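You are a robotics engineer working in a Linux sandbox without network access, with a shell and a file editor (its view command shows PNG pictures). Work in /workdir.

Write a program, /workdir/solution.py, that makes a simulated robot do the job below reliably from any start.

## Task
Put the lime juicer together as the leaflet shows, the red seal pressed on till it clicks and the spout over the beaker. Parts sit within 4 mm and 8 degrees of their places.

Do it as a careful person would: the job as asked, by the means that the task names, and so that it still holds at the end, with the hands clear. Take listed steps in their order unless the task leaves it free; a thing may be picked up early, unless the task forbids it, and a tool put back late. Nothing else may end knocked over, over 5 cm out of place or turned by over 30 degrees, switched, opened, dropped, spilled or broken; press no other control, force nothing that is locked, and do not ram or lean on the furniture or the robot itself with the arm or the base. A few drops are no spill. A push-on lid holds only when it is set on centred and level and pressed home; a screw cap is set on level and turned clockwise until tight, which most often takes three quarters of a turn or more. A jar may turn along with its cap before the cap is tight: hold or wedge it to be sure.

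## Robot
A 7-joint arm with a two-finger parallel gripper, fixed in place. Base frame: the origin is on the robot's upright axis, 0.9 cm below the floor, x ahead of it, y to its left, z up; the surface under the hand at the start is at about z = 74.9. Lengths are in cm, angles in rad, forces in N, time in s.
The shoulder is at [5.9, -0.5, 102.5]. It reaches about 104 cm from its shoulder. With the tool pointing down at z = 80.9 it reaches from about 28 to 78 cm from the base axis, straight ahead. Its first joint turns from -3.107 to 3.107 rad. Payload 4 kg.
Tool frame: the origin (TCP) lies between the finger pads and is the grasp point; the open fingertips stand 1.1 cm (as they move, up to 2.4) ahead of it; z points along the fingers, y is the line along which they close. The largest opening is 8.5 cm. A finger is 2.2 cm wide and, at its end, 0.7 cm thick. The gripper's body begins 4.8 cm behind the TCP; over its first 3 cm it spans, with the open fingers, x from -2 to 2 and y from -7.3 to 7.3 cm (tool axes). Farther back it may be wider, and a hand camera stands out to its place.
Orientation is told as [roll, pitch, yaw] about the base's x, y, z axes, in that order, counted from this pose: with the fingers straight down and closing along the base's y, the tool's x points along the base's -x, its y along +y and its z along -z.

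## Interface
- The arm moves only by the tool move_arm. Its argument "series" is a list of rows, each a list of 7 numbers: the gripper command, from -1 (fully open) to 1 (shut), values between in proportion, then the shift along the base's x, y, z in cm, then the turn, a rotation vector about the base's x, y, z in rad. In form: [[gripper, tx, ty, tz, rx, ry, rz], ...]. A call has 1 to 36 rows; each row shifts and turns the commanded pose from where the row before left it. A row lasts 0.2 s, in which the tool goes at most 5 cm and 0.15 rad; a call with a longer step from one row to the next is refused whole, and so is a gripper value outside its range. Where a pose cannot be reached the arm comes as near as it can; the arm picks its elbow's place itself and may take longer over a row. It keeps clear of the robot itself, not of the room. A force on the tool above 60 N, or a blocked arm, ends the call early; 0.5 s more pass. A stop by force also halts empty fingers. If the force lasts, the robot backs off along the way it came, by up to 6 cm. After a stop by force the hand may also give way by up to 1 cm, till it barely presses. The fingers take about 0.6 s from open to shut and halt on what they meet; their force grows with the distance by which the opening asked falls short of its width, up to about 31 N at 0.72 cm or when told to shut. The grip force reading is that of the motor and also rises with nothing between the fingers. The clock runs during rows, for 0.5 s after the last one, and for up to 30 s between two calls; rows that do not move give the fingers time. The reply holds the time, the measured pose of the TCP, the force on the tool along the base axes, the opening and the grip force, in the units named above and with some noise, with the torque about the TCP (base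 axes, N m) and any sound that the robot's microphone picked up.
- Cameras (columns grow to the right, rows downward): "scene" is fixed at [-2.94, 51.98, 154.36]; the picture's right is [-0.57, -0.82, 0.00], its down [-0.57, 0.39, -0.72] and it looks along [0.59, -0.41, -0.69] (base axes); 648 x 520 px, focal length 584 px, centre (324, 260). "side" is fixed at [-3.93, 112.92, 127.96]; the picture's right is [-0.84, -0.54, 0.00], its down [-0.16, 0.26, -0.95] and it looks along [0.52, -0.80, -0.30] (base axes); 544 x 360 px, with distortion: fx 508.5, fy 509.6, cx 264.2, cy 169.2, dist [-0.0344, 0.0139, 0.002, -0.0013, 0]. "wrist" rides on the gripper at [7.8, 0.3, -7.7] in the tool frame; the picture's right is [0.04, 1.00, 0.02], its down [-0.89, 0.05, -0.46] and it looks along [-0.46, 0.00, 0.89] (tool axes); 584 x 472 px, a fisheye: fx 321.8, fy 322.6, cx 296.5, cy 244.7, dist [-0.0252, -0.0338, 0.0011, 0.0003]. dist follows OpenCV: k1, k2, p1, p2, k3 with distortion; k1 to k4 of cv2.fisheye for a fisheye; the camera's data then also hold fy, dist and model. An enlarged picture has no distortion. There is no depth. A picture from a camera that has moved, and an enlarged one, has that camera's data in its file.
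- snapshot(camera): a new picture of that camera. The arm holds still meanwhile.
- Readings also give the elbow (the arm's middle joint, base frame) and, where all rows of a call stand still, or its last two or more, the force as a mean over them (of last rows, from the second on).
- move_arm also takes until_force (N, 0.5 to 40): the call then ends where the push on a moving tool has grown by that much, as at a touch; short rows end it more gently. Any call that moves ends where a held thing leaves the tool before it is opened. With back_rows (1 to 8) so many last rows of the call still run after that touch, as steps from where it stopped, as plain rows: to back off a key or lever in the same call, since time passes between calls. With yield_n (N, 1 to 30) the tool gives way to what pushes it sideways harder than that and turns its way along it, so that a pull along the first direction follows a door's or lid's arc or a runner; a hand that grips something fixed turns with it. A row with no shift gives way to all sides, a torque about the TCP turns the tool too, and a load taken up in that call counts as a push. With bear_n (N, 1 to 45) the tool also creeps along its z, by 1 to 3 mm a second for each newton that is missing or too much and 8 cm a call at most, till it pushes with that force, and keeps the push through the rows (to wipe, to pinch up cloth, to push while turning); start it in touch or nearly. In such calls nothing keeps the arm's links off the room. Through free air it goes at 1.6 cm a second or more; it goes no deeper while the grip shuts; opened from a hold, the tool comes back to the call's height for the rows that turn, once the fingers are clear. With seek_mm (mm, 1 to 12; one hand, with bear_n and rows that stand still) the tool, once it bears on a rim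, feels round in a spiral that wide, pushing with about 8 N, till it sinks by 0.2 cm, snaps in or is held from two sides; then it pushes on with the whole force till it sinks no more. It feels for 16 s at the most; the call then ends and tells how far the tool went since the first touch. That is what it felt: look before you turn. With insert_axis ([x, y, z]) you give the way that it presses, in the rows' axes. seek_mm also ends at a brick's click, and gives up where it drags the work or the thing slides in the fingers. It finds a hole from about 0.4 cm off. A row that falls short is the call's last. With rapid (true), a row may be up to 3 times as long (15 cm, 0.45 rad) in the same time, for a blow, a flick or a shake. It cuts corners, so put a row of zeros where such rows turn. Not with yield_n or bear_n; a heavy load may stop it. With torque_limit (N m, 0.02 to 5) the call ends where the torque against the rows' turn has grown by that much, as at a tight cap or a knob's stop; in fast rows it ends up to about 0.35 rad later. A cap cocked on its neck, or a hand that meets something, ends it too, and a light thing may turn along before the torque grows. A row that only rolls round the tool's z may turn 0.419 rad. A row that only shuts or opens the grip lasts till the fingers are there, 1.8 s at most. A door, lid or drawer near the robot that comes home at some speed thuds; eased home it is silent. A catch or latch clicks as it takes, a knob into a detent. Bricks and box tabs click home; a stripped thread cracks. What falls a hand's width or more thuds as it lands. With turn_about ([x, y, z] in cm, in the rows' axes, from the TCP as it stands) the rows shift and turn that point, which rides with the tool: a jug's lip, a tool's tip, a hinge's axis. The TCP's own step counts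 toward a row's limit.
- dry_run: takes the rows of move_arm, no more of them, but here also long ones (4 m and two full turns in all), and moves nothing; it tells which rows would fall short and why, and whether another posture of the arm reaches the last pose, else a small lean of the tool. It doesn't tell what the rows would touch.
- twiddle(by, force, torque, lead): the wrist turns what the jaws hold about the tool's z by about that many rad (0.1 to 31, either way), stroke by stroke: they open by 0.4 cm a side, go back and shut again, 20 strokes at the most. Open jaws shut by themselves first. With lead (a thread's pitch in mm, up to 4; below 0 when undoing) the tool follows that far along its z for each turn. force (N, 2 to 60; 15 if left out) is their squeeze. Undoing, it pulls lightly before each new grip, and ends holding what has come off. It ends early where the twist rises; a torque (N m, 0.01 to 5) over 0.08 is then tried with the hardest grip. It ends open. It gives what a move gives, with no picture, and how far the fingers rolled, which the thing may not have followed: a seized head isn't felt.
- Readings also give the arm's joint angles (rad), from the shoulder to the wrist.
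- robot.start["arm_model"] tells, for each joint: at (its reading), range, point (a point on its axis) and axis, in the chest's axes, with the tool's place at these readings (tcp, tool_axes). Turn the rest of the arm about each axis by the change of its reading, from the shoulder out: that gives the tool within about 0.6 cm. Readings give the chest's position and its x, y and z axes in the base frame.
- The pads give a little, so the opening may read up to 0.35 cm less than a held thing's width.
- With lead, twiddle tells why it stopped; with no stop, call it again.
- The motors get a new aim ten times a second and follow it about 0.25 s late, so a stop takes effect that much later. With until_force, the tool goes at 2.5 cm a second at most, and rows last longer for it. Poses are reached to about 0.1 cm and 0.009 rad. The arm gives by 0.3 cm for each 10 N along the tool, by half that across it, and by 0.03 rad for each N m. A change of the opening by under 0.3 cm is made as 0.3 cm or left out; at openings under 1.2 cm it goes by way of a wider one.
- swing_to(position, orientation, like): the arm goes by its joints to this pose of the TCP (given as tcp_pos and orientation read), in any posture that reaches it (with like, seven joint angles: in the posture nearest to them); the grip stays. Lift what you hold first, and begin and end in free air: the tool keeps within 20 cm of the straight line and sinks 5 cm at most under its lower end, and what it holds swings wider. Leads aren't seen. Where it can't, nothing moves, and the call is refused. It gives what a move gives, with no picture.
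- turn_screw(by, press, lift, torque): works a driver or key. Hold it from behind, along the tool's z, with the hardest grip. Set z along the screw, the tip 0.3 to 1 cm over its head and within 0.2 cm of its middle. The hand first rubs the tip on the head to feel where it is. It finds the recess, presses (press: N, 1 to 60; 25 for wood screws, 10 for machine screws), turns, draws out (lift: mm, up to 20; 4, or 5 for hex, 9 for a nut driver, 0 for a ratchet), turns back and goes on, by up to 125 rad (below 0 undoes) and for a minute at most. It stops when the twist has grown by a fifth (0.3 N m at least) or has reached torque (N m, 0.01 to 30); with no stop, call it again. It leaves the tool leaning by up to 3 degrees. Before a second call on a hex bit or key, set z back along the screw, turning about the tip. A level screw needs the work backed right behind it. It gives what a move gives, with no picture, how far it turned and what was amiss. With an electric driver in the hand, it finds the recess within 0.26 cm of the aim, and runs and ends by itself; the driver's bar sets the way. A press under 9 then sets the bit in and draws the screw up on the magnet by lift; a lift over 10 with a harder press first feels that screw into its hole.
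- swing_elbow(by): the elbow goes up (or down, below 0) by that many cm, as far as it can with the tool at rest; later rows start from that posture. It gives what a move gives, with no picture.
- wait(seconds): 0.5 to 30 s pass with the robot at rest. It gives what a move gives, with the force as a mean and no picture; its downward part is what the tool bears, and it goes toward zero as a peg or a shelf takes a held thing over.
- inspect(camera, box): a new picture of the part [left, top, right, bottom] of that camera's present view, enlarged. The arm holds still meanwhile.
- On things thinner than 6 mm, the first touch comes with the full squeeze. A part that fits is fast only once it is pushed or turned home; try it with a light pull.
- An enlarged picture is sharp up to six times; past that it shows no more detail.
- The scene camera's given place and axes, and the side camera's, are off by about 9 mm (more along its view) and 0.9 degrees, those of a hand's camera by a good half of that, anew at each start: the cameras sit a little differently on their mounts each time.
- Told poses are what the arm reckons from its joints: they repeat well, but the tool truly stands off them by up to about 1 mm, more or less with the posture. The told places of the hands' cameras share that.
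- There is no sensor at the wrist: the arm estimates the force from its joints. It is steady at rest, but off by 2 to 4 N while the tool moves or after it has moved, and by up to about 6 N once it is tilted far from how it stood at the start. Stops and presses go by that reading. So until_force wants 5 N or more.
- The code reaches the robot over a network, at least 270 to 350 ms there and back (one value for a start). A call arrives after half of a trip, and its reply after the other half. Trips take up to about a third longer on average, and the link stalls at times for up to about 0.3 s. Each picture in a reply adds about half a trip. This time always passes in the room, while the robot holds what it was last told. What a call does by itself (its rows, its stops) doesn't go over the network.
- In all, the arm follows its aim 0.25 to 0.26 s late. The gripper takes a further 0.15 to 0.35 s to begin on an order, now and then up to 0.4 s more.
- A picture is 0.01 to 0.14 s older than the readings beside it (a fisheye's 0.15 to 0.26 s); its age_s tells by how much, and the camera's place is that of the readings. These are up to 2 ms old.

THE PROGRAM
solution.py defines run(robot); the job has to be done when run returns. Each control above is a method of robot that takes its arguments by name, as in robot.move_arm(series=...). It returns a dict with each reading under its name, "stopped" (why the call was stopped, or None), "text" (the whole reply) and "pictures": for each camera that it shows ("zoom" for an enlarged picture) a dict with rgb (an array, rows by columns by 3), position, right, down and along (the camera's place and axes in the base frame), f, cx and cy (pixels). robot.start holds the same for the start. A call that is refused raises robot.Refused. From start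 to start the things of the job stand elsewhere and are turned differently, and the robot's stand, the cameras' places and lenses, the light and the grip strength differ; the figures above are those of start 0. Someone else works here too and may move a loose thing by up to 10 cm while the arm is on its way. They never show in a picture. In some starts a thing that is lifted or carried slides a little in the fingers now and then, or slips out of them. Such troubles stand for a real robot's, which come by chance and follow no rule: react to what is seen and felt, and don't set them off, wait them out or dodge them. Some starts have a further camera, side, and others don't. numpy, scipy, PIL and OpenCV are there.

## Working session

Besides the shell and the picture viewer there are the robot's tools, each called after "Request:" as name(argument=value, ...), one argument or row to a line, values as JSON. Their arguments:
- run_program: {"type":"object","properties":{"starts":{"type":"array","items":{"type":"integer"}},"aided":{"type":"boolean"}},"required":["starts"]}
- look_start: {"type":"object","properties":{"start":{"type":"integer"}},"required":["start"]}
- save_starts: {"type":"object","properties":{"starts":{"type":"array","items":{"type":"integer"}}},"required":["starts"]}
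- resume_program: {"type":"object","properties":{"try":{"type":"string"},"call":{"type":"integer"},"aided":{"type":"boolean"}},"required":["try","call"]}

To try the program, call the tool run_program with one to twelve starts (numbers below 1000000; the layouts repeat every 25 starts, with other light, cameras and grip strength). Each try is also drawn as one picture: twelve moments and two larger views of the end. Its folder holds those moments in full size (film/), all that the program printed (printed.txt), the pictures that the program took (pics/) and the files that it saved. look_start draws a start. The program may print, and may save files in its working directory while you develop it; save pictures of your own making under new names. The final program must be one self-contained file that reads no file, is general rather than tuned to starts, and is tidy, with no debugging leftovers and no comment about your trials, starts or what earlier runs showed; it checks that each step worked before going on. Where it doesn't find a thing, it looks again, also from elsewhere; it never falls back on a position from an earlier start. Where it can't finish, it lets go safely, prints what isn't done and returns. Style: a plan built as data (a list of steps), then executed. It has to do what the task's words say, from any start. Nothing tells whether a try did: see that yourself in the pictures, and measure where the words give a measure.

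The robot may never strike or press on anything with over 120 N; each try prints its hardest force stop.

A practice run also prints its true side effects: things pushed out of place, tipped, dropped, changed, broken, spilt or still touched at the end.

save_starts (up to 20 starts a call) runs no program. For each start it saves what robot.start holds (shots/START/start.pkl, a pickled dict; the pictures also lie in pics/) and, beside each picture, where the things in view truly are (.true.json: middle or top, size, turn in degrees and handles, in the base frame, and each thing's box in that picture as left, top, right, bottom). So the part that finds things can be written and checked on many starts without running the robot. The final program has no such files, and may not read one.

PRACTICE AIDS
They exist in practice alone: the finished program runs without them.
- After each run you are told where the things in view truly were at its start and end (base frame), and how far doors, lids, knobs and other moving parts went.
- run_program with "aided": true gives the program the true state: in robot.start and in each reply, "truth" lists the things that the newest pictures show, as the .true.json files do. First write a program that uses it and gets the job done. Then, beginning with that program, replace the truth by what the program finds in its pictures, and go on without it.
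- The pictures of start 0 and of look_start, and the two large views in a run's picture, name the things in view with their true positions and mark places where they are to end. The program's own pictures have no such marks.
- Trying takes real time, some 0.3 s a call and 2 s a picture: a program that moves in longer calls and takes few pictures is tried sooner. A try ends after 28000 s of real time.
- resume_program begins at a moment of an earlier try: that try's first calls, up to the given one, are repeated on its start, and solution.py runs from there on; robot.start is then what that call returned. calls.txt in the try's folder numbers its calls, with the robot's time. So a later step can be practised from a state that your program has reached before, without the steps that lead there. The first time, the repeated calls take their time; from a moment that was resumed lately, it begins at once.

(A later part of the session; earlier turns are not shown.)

```bash
cd /workdir && cat build.sh sm.sh lg.sh && wc -l dev/src/*.py && cat dev/src/p1_shapes.py dev/src/p2_vision.py
```

```text
#!/bin/sh
cd /workdir
if [ "$1" = final ]; then cat dev/src/p*.py > solution.py; else cat dev/src/p*.py dev/harness.py dev/trace.py $1 > solution.py; fi
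python -m py_compile solution.py && wc -l solution.py
#!/bin/bash
for d in /workdir/runs/$1*; do echo "== $(basename $d) $(grep '^END' $d/debug.txt) $(grep '^RESULT' $d/debug.txt)"; awk '/>> carry_out/{s=$3} /TROUBLE|REFUSED|Error|heard: [^s]|>> set_aside/{sub(/.*q3 [-0-9.]*/,""); print "   " s ":" substr($0,1,150)} />> lower/{if($3>.4&&s!="cone")print "   " s ": blocked " $3}' $d/debug.txt; done
#!/bin/bash
# usage: lg.sh run from-pattern [to-pattern]
sed -n "/$2/,${3:+/}${3:-\$}${3:+/}p" /workdir/runs/$1*/debug.txt | sed 's/stopped in row \([0-9]*\): the force on the tool changed by as much.*tool got/TOUCH \1/; s/until_force/uf/; s/  */ /g; s/\[ /[/g; s/ move_//' | grep -v '^ File\|~~~\|^ r = f' | cut -c1-${W:-190}
  384 dev/src/p1_shapes.py
  245 dev/src/p2_vision.py
  139 dev/src/p3_search.py
  324 dev/src/p4_arm.py
  123 dev/src/p5_plan.py
  282 dev/src/p6_job.py
 1497 total
"""Puts the lime juicer together as its leaflet shows.

The hand camera finds each thing by matching its edges to a model of its shape.
Each step of PLAN picks one part, measures how it sits in the fingers, sets it
on its seat and looks whether it sits there. Units: cm, rad, N.
"""
from dataclasses import dataclass, replace
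from functools import cache

import cv2
import numpy as np
from numpy.linalg import inv as inverse
from scipy.ndimage import gaussian_filter1d
from scipy.spatial.transform import Rotation

# ---------------------------------------------------------------- poses

UP = np.array([0.0, 0.0, 1.0])
FLIP = np.diag([1.0, -1.0, -1.0])
FAR = 4.0  # clearances are counted up to this distance


def pose(position=(0, 0, 0), turn=(0, 0, 0)):
    """4 x 4 matrix from a position and a rotation vector."""
    matrix = np.eye(4)
    matrix[:3, :3] = Rotation.from_rotvec(turn).as_matrix()
    matrix[:3, 3] = position
    return matrix


def spin(angle):
    return pose(turn=UP * angle)


def raised(matrix, height):
    return pose(UP * height) @ matrix


def apply(matrix, points):
    return points @ matrix[:3, :3].T + matrix[:3, 3]


def unapply(matrix, points):
    return (points - matrix[:3, 3]) @ matrix[:3, :3]


def unit(vectors):
    return vectors / (np.linalg.norm(vectors, axis=-1, keepdims=True) + 1e-12)


def wrap(angle, period=2 * np.pi):
    return (angle + period / 2) % period - period / 2


def yaw_of(matrix):
    return np.arctan2(matrix[1, 0], matrix[0, 0])


def tilt_of(matrix):
    return np.arccos(np.clip(matrix[2, 2], -1, 1))


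def turn_between(start, end):
    return Rotation.from_matrix(end[:3, :3] @ start[:3, :3].T).as_rotvec()


def between(start, end, share):
    matrix = pose(turn=share * turn_between(start, end)) @ start
    matrix[:3, 3] = (start + share * (end - start))[:3, 3]
    return matrix


def hand_pose(position, heading, lean, roll=0.0):
    """Tool pose with the camera's side toward `heading` and the fingers leaning that way."""
    matrix = pose(position)
    matrix[:3, :3] = Rotation.from_euler("ZYX", [heading, -lean, roll]).as_matrix() @ FLIP
    return matrix


def hand_angles(matrix):
    """Heading, lean and roll of a tool pose."""
    return Rotation.from_matrix(matrix[:3, :3] @ FLIP).as_euler("ZYX") * [1, -1, 1]


def circle(radius, height, angles):
    return np.c_[radius * np.cos(angles), radius * np.sin(angles), np.full(len(angles), height)]


# ---------------------------------------------------------------- shapes
# An edge sample is four vectors: its point, its tangent and the two faces that leave it.


def line_samples(start, end, face_a, face_b):
    count = int(np.clip(np.linalg.norm(end - start) / 0.22, 1, 14))
    share = (np.arange(count)[:, None] + 0.5) / count
    return np.stack(np.broadcast_arrays(start + share * (end - start), unit(end - start), face_a, face_b), 1)


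class Round:
    """A closed profile of (radius, height) corners, swept round an upright axis."""

    CELL = 0.02

    def __init__(self, profile, at=(0, 0), notch=0.0, smooth=(), opaque=True):
        self.profile = np.array(profile, float)
        self.at = np.array([*at, 0.0])
        self.notch, self.smooth, self.opaque = notch, smooth, opaque
        self.origin = np.array([-0.2, self.profile[:, 1].min() - 0.2])
        columns, rows = ((self.profile.max(0) + FAR - self.origin) / self.CELL).astype(int)
        corners = np.where((self.profile == 0) & [True, False], self.origin, self.profile)
        section = np.zeros((rows, columns), np.uint8)
        cv2.fillPoly(section, [np.round((corners - self.origin) / self.CELL).astype(np.int32)], 1)
        self.core = cv2.erode(section, np.ones((5, 5), np.uint8)) > 0
        with_underside = np.maximum.accumulate(section[::-1])[::-1]
        self.gaps = cv2.distanceTransform(1 - with_underside, cv2.DIST_L2, 5) * self.CELL

    def radius(self, x, y):
        radius = np.hypot(x, y)
        return np.where(x > radius * np.cos(self.notch), 99, radius) if self.notch else radius

    def look_up(self, table, points):
        radius = self.radius(points[..., 0] - self.at[0], points[..., 1] - self.at[1])
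        column = np.clip((radius - self.origin[0]) / self.CELL + 0.5, 0, table.shape[1] - 1)
        row = np.clip((points[..., 2] - self.origin[1]) / self.CELL + 0.5, 0, table.shape[0] - 1)
        return table[row.astype(int), column.astype(int)]

    def contains(self, points):
        return self.look_up(self.core, points)

    def gap(self, points):
        """Distance to the solid or to the space right under it."""
        return self.look_up(self.gaps, points)

    def corners(self):
        return zip(np.roll(self.profile, 1, 0), self.profile, np.roll(self.profile, -1, 0))

    def edges(self, eye):
        eye = eye - self.at
        for index, (before, here, after) in enumerate(self.corners()):
            if here[0] > 0 and index not in self.smooth:
                count = int(np.clip(here[0] * 22, 20, 72))
                angles = self.notch + (np.arange(count) + 0.5) / count * 2 * (np.pi - self.notch)
                ring = circle(*here, angles)
                yield np.stack([ring + self.at, circle(1, 0, angles + np.pi / 2),
                                circle(*before, angles) - ring, circle(*after, angles) - ring], 1)
            run, rise = after - here
            if abs(rise) < 0.25 or here[0] + after[0] == 0 or index in self.smooth:
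                continue
            grazing = (here[0] - run / rise * (here[1] - eye[2])) / (np.hypot(*eye[:2]) + 1e-9)
            sides = [self.notch, -self.notch] if self.notch else []
            if abs(grazing) < 1:
                sides += list(np.arctan2(eye[1], eye[0]) + np.arccos(grazing) * np.array([1, -1]))
            for start, end in zip(circle(*here, np.array(sides)), circle(*after, np.array(sides))):
                inward = -start * [1, 1, 0]
                yield line_samples(start + self.at, end + self.at, inward, inward)


class Hexagon(Round):
    """The profile's radius is the distance to the flats, one of which faces +x."""

    def radius(self, x, y):
        return np.maximum(abs(x), 0.5 * abs(x) + 0.866 * abs(y))

    def outline(self, radius, height):
        return circle(radius / 0.866, height, np.radians(np.arange(30, 390, 60)))

    def edges(self, eye):
        for corners in self.corners():
            if corners[1][0] == 0:
                continue
            before, here, after = (self.outline(*corner) + self.at for corner in corners)
            for k in range(-1, len(here) - 1):
                faces = [(other[k] + other[k + 1] - here[k] - here[k + 1]) / 2 for other in (before, after)]
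                yield line_samples(here[k], here[k + 1], *faces)
                if abs(after[k, 2] - here[k, 2]) > 0.25:
                    yield line_samples(here[k], after[k], here[k - 1] - here[k], here[k + 1] - here[k])


class Block(Hexagon):
    """A box that is longer along x than along y."""

    def __init__(self, x, y, z):
        half = (y[1] - y[0]) / 2
        self.stretch = (x[1] - x[0]) / 2 - half
        super().__init__([(0, z[0]), (half, z[0]), (half, z[1]), (0, z[1])], (np.mean(x), np.mean(y)))

    def radius(self, x, y):
        return np.maximum(abs(x) - self.stretch, abs(y))

    def outline(self, radius, height):
        return np.array([[1, 1, 1], [-1, 1, 1], [-1, -1, 1], [1, -1, 1]]) * [radius + self.stretch, radius, height]


class Ribs(Round):
    """Twelve ribs whose crests follow the profile, one of them toward +x."""

    def radius(self, x, y):
        return np.hypot(x, y) / (1 - 0.17 * abs(np.sin(6 * np.arctan2(y, x))))

    def edges(self, eye):
        angles = np.arange(12) * np.pi / 6
        for _, here, after in self.corners():
            if here[0] * after[0] > 0:
                crests = circle(*here, angles)
                grooves = [circle(0.85 * here[0], here[1], angles + side * np.pi / 12) - crests for side in (1, -1)]
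                for rib in zip(crests, circle(*after, angles), *grooves):
                    yield line_samples(*rib)


class Card:
    """The leaflet: a card that stands on the y axis and leans toward +x."""

    HALF, DEPTH, HEIGHT = 21.5, 18.6, 27.2
    opaque = True

    def __init__(self):
        self.slope = np.array([self.DEPTH, 0, self.HEIGHT])
        self.across = np.array([0, self.HALF, 0])
        self.normal = unit(np.array([-self.HEIGHT, 0, self.DEPTH]))

    def gap(self, points):
        return np.maximum.reduce([points @ self.normal, abs(points[..., 1]) - self.HALF,
                                  points[..., 2] - self.HEIGHT, points[..., 0] - self.DEPTH])

    def contains(self, points):
        return self.gap(points) < -0.3

    def edges(self, eye):
        corners = [self.across, -self.across, self.slope - self.across, self.slope + self.across]
        for k in range(-2, 2):
            face = corners[k + 2] - corners[k + 1]
            yield line_samples(corners[k], corners[k + 1], face, face)


class Shape:
    """A thing at its nominal size, standing on z = 0. `repeat` is the turn after which it looks the same."""

    def __init__(self, *solids, repeat=0.0):
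        self.solids, self.repeat = solids, repeat
        self.points = self.edges(np.array([0, 0, 99.0]))[:, 0]
        self.low, self.high = self.points.min(0), self.points.max(0)
        self.radius, self.height = self.high[1], self.high[2]

    def edges(self, eye):
        return np.concatenate([samples for solid in self.solids for samples in solid.edges(eye)])


SHAPES = {
    "base": Shape(
        Round([(0, 0), (6.8, 0), (6.8, 1.3), (6.57, 1.38), (6.57, 12), (1.4, 12), (1.4, 13.15), (0, 13.15)]),
        Round([(6.15, 12), (6.58, 12), (6.58, 13.4), (6.3, 13.4), (6.15, 13.2)], notch=0.188),
        Hexagon([(0, 13.15), (0.5, 13.15), (0.5, 16.3), (0.33, 16.6), (0, 16.6)]),
        Block((4, 14), (-3.8, 3.8), (0, 0.8)),
        Round([(2.95, 0.8), (3.4, 0.8), (3.4, 1.5), (3.1, 1.6), (2.95, 1.42)], at=(10.2, 0)),
        repeat=2 * np.pi),
    "beaker": Shape(Round([(0, 0.05), (2.8, 0.05), (2.8, 8.5), (2.67, 8.5), (2.67, 0.3), (0, 0.3)])),
    "seal": Shape(Round([(0.63, 0.08), (1.3, 0.08), (1.3, 0.79), (1.2, 0.9), (0.735, 0.9), (0.63, 0.79)])),
    "bowl": Shape(
        Round([(1.55, 0.12), (6, 0.12), (6, 4.17), (5.7, 4.17), (5.7, 0.4), (1.85, 0.4), (1.85, 2.58), (1.55, 2.58)]),
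        Block((5.9, 9.38), (-0.95, 0.95), (0.2, 0.45)),
        Block((5.9, 9.38), (0.73, 0.95), (0.45, 1.35)),
        Block((5.9, 9.38), (-0.95, -0.73), (0.45, 1.35)),
        repeat=2 * np.pi),
    "sieve": Shape(Round([(2.1, 0), (5.4, 0), (5.55, 0.2), (5.55, 1.7), (6, 1.7), (6, 2), (5.55, 2), (5.55, 2.95),
                          (5.45, 3.1), (5.32, 3.1), (5.32, 0.2), (2.1, 0.2)])),
    "coupling": Shape(Hexagon([(0.535, 0.05), (1, 0.05), (1, 3), (0.85, 3.2), (0.535, 3.2)]), repeat=np.pi / 3),
    "cone": Shape(
        Round([(0, 0.03), (2.8, 0.03), (2.78, 0.7), (2.25, 1.97), (1.85, 2.9), (1.2, 3.87), (0, 4.5)],
              smooth=(2, 3, 4, 5)),
        Ribs([(0, 0.95), (2.82, 0.95), (2.63, 1.97), (2.21, 2.9), (1.43, 3.87), (0.4, 4.5), (0, 4.5)]),
        repeat=np.pi / 6),
    "guard": Shape(Round([(5.7, 0.08), (6, 0.08), (6, 4.93), (5.7, 4.93)], opaque=False)),
    "lid": Shape(Round([(0, 0), (5.55, 0), (5.55, 0.65), (6.1, 0.65), (6.1, 0.96), (1.09, 1.38), (1.09, 2.6),
                        (1.29, 2.6), (1.29, 3.38), (1.15, 3.5), (0, 3.5)])),
    "leaflet": Shape(Card(), repeat=2 * np.pi),
}


@dataclass
class Body:
    """A shape at its place in the base frame."""

    name: str
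    pose: np.ndarray
    scale: float

    @property
    def shape(self):
        return SHAPES[self.name]

    @property
    def position(self):
        return self.pose[:3, 3]

    @property
    def height(self):
        return self.shape.height * self.scale
< truncated lines 328-386 >
...    ((3.9, -4.7, -18.5), (7.5, 4.7, -13.5)), ((-4.3, -4.3, -34), (4.3, 4.3, -14))]


def fingertip(opening):
    """How far the fingertips stand ahead of the TCP; the fingers swing on links."""
    return np.sqrt(5.75 ** 2 - (opening / 2 - 0.57) ** 2) - 3.3


def finger_boxes(opening):
    """Boxes (low, high) in the tool frame that hold the pads, the fingers and their links."""
    half, tip = opening / 2, fingertip(opening)
    pieces = [(1.1, half, half + 0.72, tip - 3.75, tip),
              (1.1, half + 0.72, half + 1.35, tip - 3.75, tip - 0.6),
              (1.95, half, half + 2.2, tip - 4.5, tip - 3.75),
              (1.95, max(half - 1.2, 0), half + 3.1, tip - 5.7, tip - 4.5),
              (1.95, 0, min(half + 4.4, 7.3), tip - 7, tip - 5.7),
              (1.95, 0, 7.0, -9.5, tip - 7)]
    return [((-x, min(side * inner, side * outer), back), (x, max(side * inner, side * outer), front))
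            for x, inner, outer, back, front in pieces for side in (1, -1)]


def box_points(boxes, spacing):
    """Points on the faces of the boxes."""
    clouds = []
    for low, high in boxes:
        axes = [np.linspace(a, b, int(np.ceil((b - a) / spacing)) + 1) for a, b in zip(low, high)]
        grid = np.stack(np.meshgrid(*axes), -1).reshape(-1, 3)
        clouds.append(grid[(np.isclose(grid, low) | np.isclose(grid, high)).any(1)])
    return np.concatenate(clouds)


# ---------------------------------------------------------------- pictures

DIRECTIONS = 8  # edge directions that are told apart
LEAST_SPAN = 14.0  # an enlarged picture shows at least this much of the scene


class View:
    """A picture of the hand camera. `mount` (shift, turn) corrects its told place and is shared by all views."""

    def __init__(self, picture, mount):
        self.rgb = np.asarray(picture["rgb"], np.uint8)
        self.size = np.array(self.rgb.shape[1::-1])
        self.focal = np.array([picture["f"], picture.get("fy", picture["f"])])
        self.centre = np.array([picture["cx"], picture["cy"]]) - 0.5
        self.model, self.dist = picture.get("model"), picture.get("dist")
        axes = np.c_[picture["right"], picture["down"], picture["along"]]
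        self.told = pose(picture["position"], Rotation.from_matrix(axes).as_rotvec())
        self.mount = mount
        self.tool = self.opening = self.held = None  # what the hand hides
        self._edge_gaps = None

    @property
    def pose(self):
        return self.told @ pose(self.mount[:3], self.mount[3:])

    def pixels(self, local):
        """Pixels of points given in the camera's frame."""
        flat = local[..., :2] / np.maximum(local[..., 2:], 1e-3)
        if self.model == "fisheye":
            radius = np.hypot(flat[..., 0], flat[..., 1]) + 1e-9
            angle = np.arctan(radius)
            flat = flat * (angle * np.polyval([*self.dist[::-1], 1], angle ** 2) / radius)[..., None]
        elif self.model:
            flat = flat * np.polyval([*self.dist[1::-1], 1], np.minimum((flat ** 2).sum(-1), 3))[..., None]
        return flat * self.focal + self.centre

    def project(self, points):
        return self.pixels(unapply(self.pose, points))

    def frames(self, pixels):
        """Which pixels lie well inside the picture and inside a fisheye's circle."""
        inside = ((pixels > 4) & (pixels < self.size - 5)).all(-1)
        if self.model == "fisheye":
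            inside &= np.linalg.norm(pixels - self.centre, axis=-1) < 0.535 * self.size[0]
        return inside

    def shows(self, points, bodies=()):
        """Which points are in the picture and hidden neither by the hand nor by the bodies."""
        eye = self.pose[:3, 3]
        seen = self.frames(self.project(points))
        local = unapply(self.tool, points)
        rays = unapply(self.tool, eye) - local
        for low, high in finger_boxes(self.opening) + HOUSING[:2]:
            enter, leave = ray_spans(local, rays, np.subtract(low, 0.12), np.add(high, 0.12))
            seen &= leave < enter
        for body in bodies:
            seen[seen] = ~body.hides(points[seen], eye)
        if self.held and self.held.name not in [body.name for body in bodies]:
            column, row = self.project(points[seen]).astype(int).T
            seen[seen] = self.cover([self.held])[row, column] == 0
        return seen

    def cover(self, bodies, trunk=False):
        """A mask of the pixels that the bodies, or only their round trunks, take up."""
        mask = np.zeros(self.rgb.shape[:2], np.float32)
        for body in bodies:
            for solid in body.shape.solids[:1 if trunk else None]:
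                pixels = self.project(body.to_world(np.concatenate(list(solid.edges(UP * 99)))[:, 0]))
                if solid.opaque and self.frames(pixels).any():
                    cv2.fillConvexPoly(mask, cv2.convexHull(np.clip(pixels, -2000, 2000).astype(np.int32)), 1)
        return mask

    def box_round(self, points):
        """The box to enlarge so that it shows the points, or None if they are out of sight."""
        local = unapply(self.pose, points[self.frames(self.project(points))])
        if len(local) < 10:
            return None
        flat = local[:, :2] / local[:, 2:]
        margin = np.maximum(0.07, (LEAST_SPAN / local[:, 2].mean() - np.ptp(flat, axis=0)) / 2)
        (left, top), (right, bottom) = flat.min(0) - margin, flat.max(0) + margin
        corners = self.pixels(np.array([[[left, top, 1], [left, bottom, 1]], [[right, top, 1], [right, bottom, 1]]]))
        low = np.clip([corners[0, :, 0].max(), corners[:, 0, 1].max()], 0, self.size - 24)
        high = np.clip([corners[1, :, 0].min(), corners[:, 1, 1].min()], low + 24, self.size)
        return [int(value) for value in (*low, *high)]

    @property
    def edge_gaps(self):
        """For each edge direction, every pixel's distance from the nearest such edge."""
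        if self._edge_gaps is None:
            soft = cv2.GaussianBlur(self.rgb.astype(np.float32), (0, 0), 0.9)
            dx, dy = cv2.Sobel(soft, -1, 1, 0), cv2.Sobel(soft, -1, 0, 1)
            channel = (dx ** 2 + dy ** 2).argmax(2)[..., None]
            dx, dy = (np.take_along_axis(slope, channel, 2)[..., 0] for slope in (dx, dy))
            edges = cv2.Canny(dx.astype(np.int16), dy.astype(np.int16), 14, 32, L2gradient=True) > 0
            direction = np.arctan2(dy, dx) / np.pi * DIRECTIONS
            self._edge_gaps = np.stack([cv2.distanceTransform(
                np.uint8(~(edges & (abs(wrap(direction - k, DIRECTIONS)) < 0.9))), cv2.DIST_L2, 3)
                for k in range(DIRECTIONS)]).astype(np.float16)
        return self._edge_gaps

    def nearest_edges(self, pixels, normals, reach):
        """Offset along its normal and strength (0 to 1) of the likeliest edge near each pixel."""
        offsets = np.arange(-np.ceil(2.5 * reach) - 3, np.ceil(2.5 * reach) + 3.1, 0.5)
        image, along = self.rgb.astype(np.float32), normals[:, ::-1] * [1, -1]
        colours = 0
        for shift in (-2, -0.7, 0.7, 2):
            spots = (pixels + shift * along)[:, None] + offsets[:, None] * normals[:, None]
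            colours = colours + cv2.remap(image, spots.astype(np.float32), None, cv2.INTER_LINEAR,
                                          borderMode=cv2.BORDER_REPLICATE) / 4
        slope = 2 * np.linalg.norm(gaussian_filter1d(colours, 1.4, axis=1, order=1), axis=2)
        left, middle, right = slope[:, :-2], slope[:, 1:-1], slope[:, 2:]
        strength = ((middle > left) & (middle >= right)) * middle ** 2 / (middle ** 2 + 7.0 ** 2)
        best = np.arange(len(pixels)), (strength * np.exp(-0.5 * (offsets[1:-1] / reach) ** 2)).argmax(1)
        between = (left[best] - right[best]) / (left[best] - 2 * middle[best] + right[best] - 1e-6)
        return offsets[1:-1][best[1]] + 0.25 * np.clip(between, -1, 1), strength[best]


# ---------------------------------------------------------------- fitting a body to pictures


def doubt(shift=0.0, rise=0.0, tilt=0.0, yaw=0.0, size=0.0, mount=0.0):
    """How far off a guess may be: the body's place, turn and size, then the camera's mount."""
    return np.r_[shift * np.ones(2), rise, tilt * np.ones(2), yaw, size, mount * np.repeat([0.45, 0.008], 3)]


class Outline:
    """The edges of a body that one view shows. Those against a background count the most."""

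    def __init__(self, view, body, others):
        self.view = view
        samples = body.shape.edges(body.to_local(view.pose[:3, 3]))
        samples = samples[view.shows(body.to_world(samples[:, 0]), [body, *others])]
        self.points = samples[:, 0]
        self.pixels = view.project(body.to_world(self.points))
        tangent, face_a, face_b = ((view.project(body.to_world(self.points + 0.01 * samples[:, k])) - self.pixels)
                                   / 0.01 for k in (1, 2, 3))
        self.normals = unit(tangent)[:, ::-1] * [1, -1]
        side_a, side_b = (face_a * self.normals).sum(1), (face_b * self.normals).sum(1)
        self.weights = np.where(side_a * side_b > 0, 1, np.where(np.minimum(abs(side_a), abs(side_b)) > 3, 0.5, 0.1))
        angles = np.arctan2(self.normals[:, 1], self.normals[:, 0])
        self.directions = np.round(angles / np.pi * DIRECTIONS).astype(int) % DIRECTIONS


class Fit:
    """Moves a guessed body, within its doubt, until its edges lie on those of the pictures.

    `body` is the result, `match` the share of its edges that the pictures bear out (`worst`: that of
    the worst picture), `seen` how many edge samples were in sight and `mount_change` the camera's correction.
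    """

    def __init__(self, guess, views, spread, others=(), pivot=None):
        self.guess, self.views, self.others = guess, views, others
        self.pivot = guess.pose @ pose(UP * guess.height / 2) if pivot is None else pivot
        self.basis = np.diag(spread)[(spread > 0) & ((np.arange(len(spread)) != 5) | (guess.shape.repeat > 0))]
        self.body, self.mount_change = guess, np.zeros(6)
        self.match = self.worst = 0.0
        state = np.zeros(len(self.basis))
        if not self._trace(state):
            return
        starts = [state, *self._search(state)]
        state = max((self._settle(start, (3, 2, 1.4, 1)) for start in starts), key=self._merit)
        if not self._trace(state):
            return
        state = self._settle(state, (1.6, 1.2, 1, 1))
        self.body, self.mount_change = self._unpack(state)
        matched = np.split(self._matched(state), np.cumsum([len(o.points) for o in self.outlines[:-1]], dtype=int))
        self.match = sum(map(np.sum, matched)) / self.seen
        self.worst = min((own.sum() + 5) / (o.weights.sum() + 5) for own, o in zip(matched, self.outlines))

    def _unpack(self, state):
        change = state @ self.basis
        moved = self.pivot @ pose(change[:3], change[3:6]) @ inverse(self.pivot) @ self.guess.pose
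        return Body(self.guess.name, moved, self.guess.scale * (1 + change[6])), change[7:]

    def _trace(self, state):
        body = self._unpack(state)[0]
        outlines = [Outline(view, body, self.others) for view in self.views]
        self.outlines = [outline for outline in outlines if len(outline.points)]
        self.seen = sum(outline.weights.sum() for outline in self.outlines)
        return self.seen >= 12

    def _pixels(self, state):
        body, change = self._unpack(state)
        mount = self.views[0].mount + change
        mount = pose(mount[:3], mount[3:])
        return [o.view.pixels(unapply(o.view.told @ mount, body.to_world(o.points))) for o in self.outlines]

    def _linearise(self, state):
        """Each outline's pixels and how they move with the state."""
        pixels = self._pixels(state)
        nudged = [self._pixels(state + 1e-3 * step) for step in np.eye(len(state))]
        return pixels, [np.stack([n[k] - own for n in nudged], -1) / 1e-3 for k, own in enumerate(pixels)]

    def _edges(self, pixels, reach):
        found = [o.view.nearest_edges(own, o.normals, reach) for o, own in zip(self.outlines, pixels)]
        offsets, strengths = np.concatenate(found, 1)
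        return offsets, strengths * np.concatenate([o.weights for o in self.outlines])

    def _matched(self, state):
        offsets, weights = self._edges(self._pixels(state), 1.2)
        return weights * np.exp(-0.5 * (offsets / 1.2) ** 2)

    def _merit(self, state):
        return self._matched(state).sum() / self.seen - 0.002 * state @ state

    def _search(self, state):
        """A few good, distinct starting states, from a swarm that closes in on the pictures' edges."""
        random = np.random.default_rng(0)
        pixels, slopes = self._linearise(state)
        motion = np.concatenate([np.einsum("nd,ndk->nk", o.normals, s) for o, s in zip(self.outlines, slopes)])
        stiffness = motion.T @ motion / len(motion)
        picks = [random.random(len(o.weights)) < o.weights * 260 / self.seen for o in self.outlines]
        swarm = random.normal(size=(2500, len(state)))
        for reach in np.geomspace(np.clip(np.sqrt(np.trace(stiffness)) / 3, 2, 10), 1.3, 7):
            score = 0
            for outline, own, slope, pick in zip(self.outlines, pixels, slopes, picks):
                spots = own[pick, :, None] + slope[pick] @ swarm.T + 0.5
                column, row = (np.clip(spots[:, k], 0, outline.view.size[k] - 1).astype(int) for k in (0, 1))
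                gaps = outline.view.edge_gaps[outline.directions[pick, None], row, column].astype(np.float32)
                score = score + (1 / (1 + (gaps / reach) ** 2)).sum(0)
            score = score / max(sum(map(np.sum, picks)), 1) - 0.002 * (swarm ** 2).sum(1)
            ranked, leaders = swarm[np.argsort(-score)[:300]], []
            while len(ranked) and len(leaders) < 20:
                leaders.append(ranked[0])
                apart = ranked - ranked[0]
                ranked = ranked[((apart @ stiffness) * apart).sum(1) > reach ** 2]
            scatter = np.linalg.inv(stiffness * len(state) / (1.5 * reach) ** 2 + 4 * np.eye(len(state)))
            parents = np.array(leaders)[(random.random(900) ** 2 * len(leaders)).astype(int)]
            swarm = np.r_[leaders, parents + random.normal(size=parents.shape) @ np.linalg.cholesky(scatter).T]
        return state + leaders[:4]

    def _settle(self, state, reaches):
        """Robust least squares on the distances to the nearest edges."""
        for reach in reaches:
            pixels, slopes = self._linearise(state)
            motion = np.concatenate([np.einsum("nd,ndk->nk", o.normals, s) for o, s in zip(self.outlines, slopes)])
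            offsets, weights = self._edges(pixels, reach)
            step = np.zeros(len(state))
            for _ in range(5):
                weighted = motion.T * (weights / (1 + ((offsets - motion @ step) / reach) ** 2) ** 2)
                step = np.linalg.solve(weighted @ motion + 2 * np.eye(len(state)), weighted @ offsets - 2 * state)
            state = state + step
        return state
```

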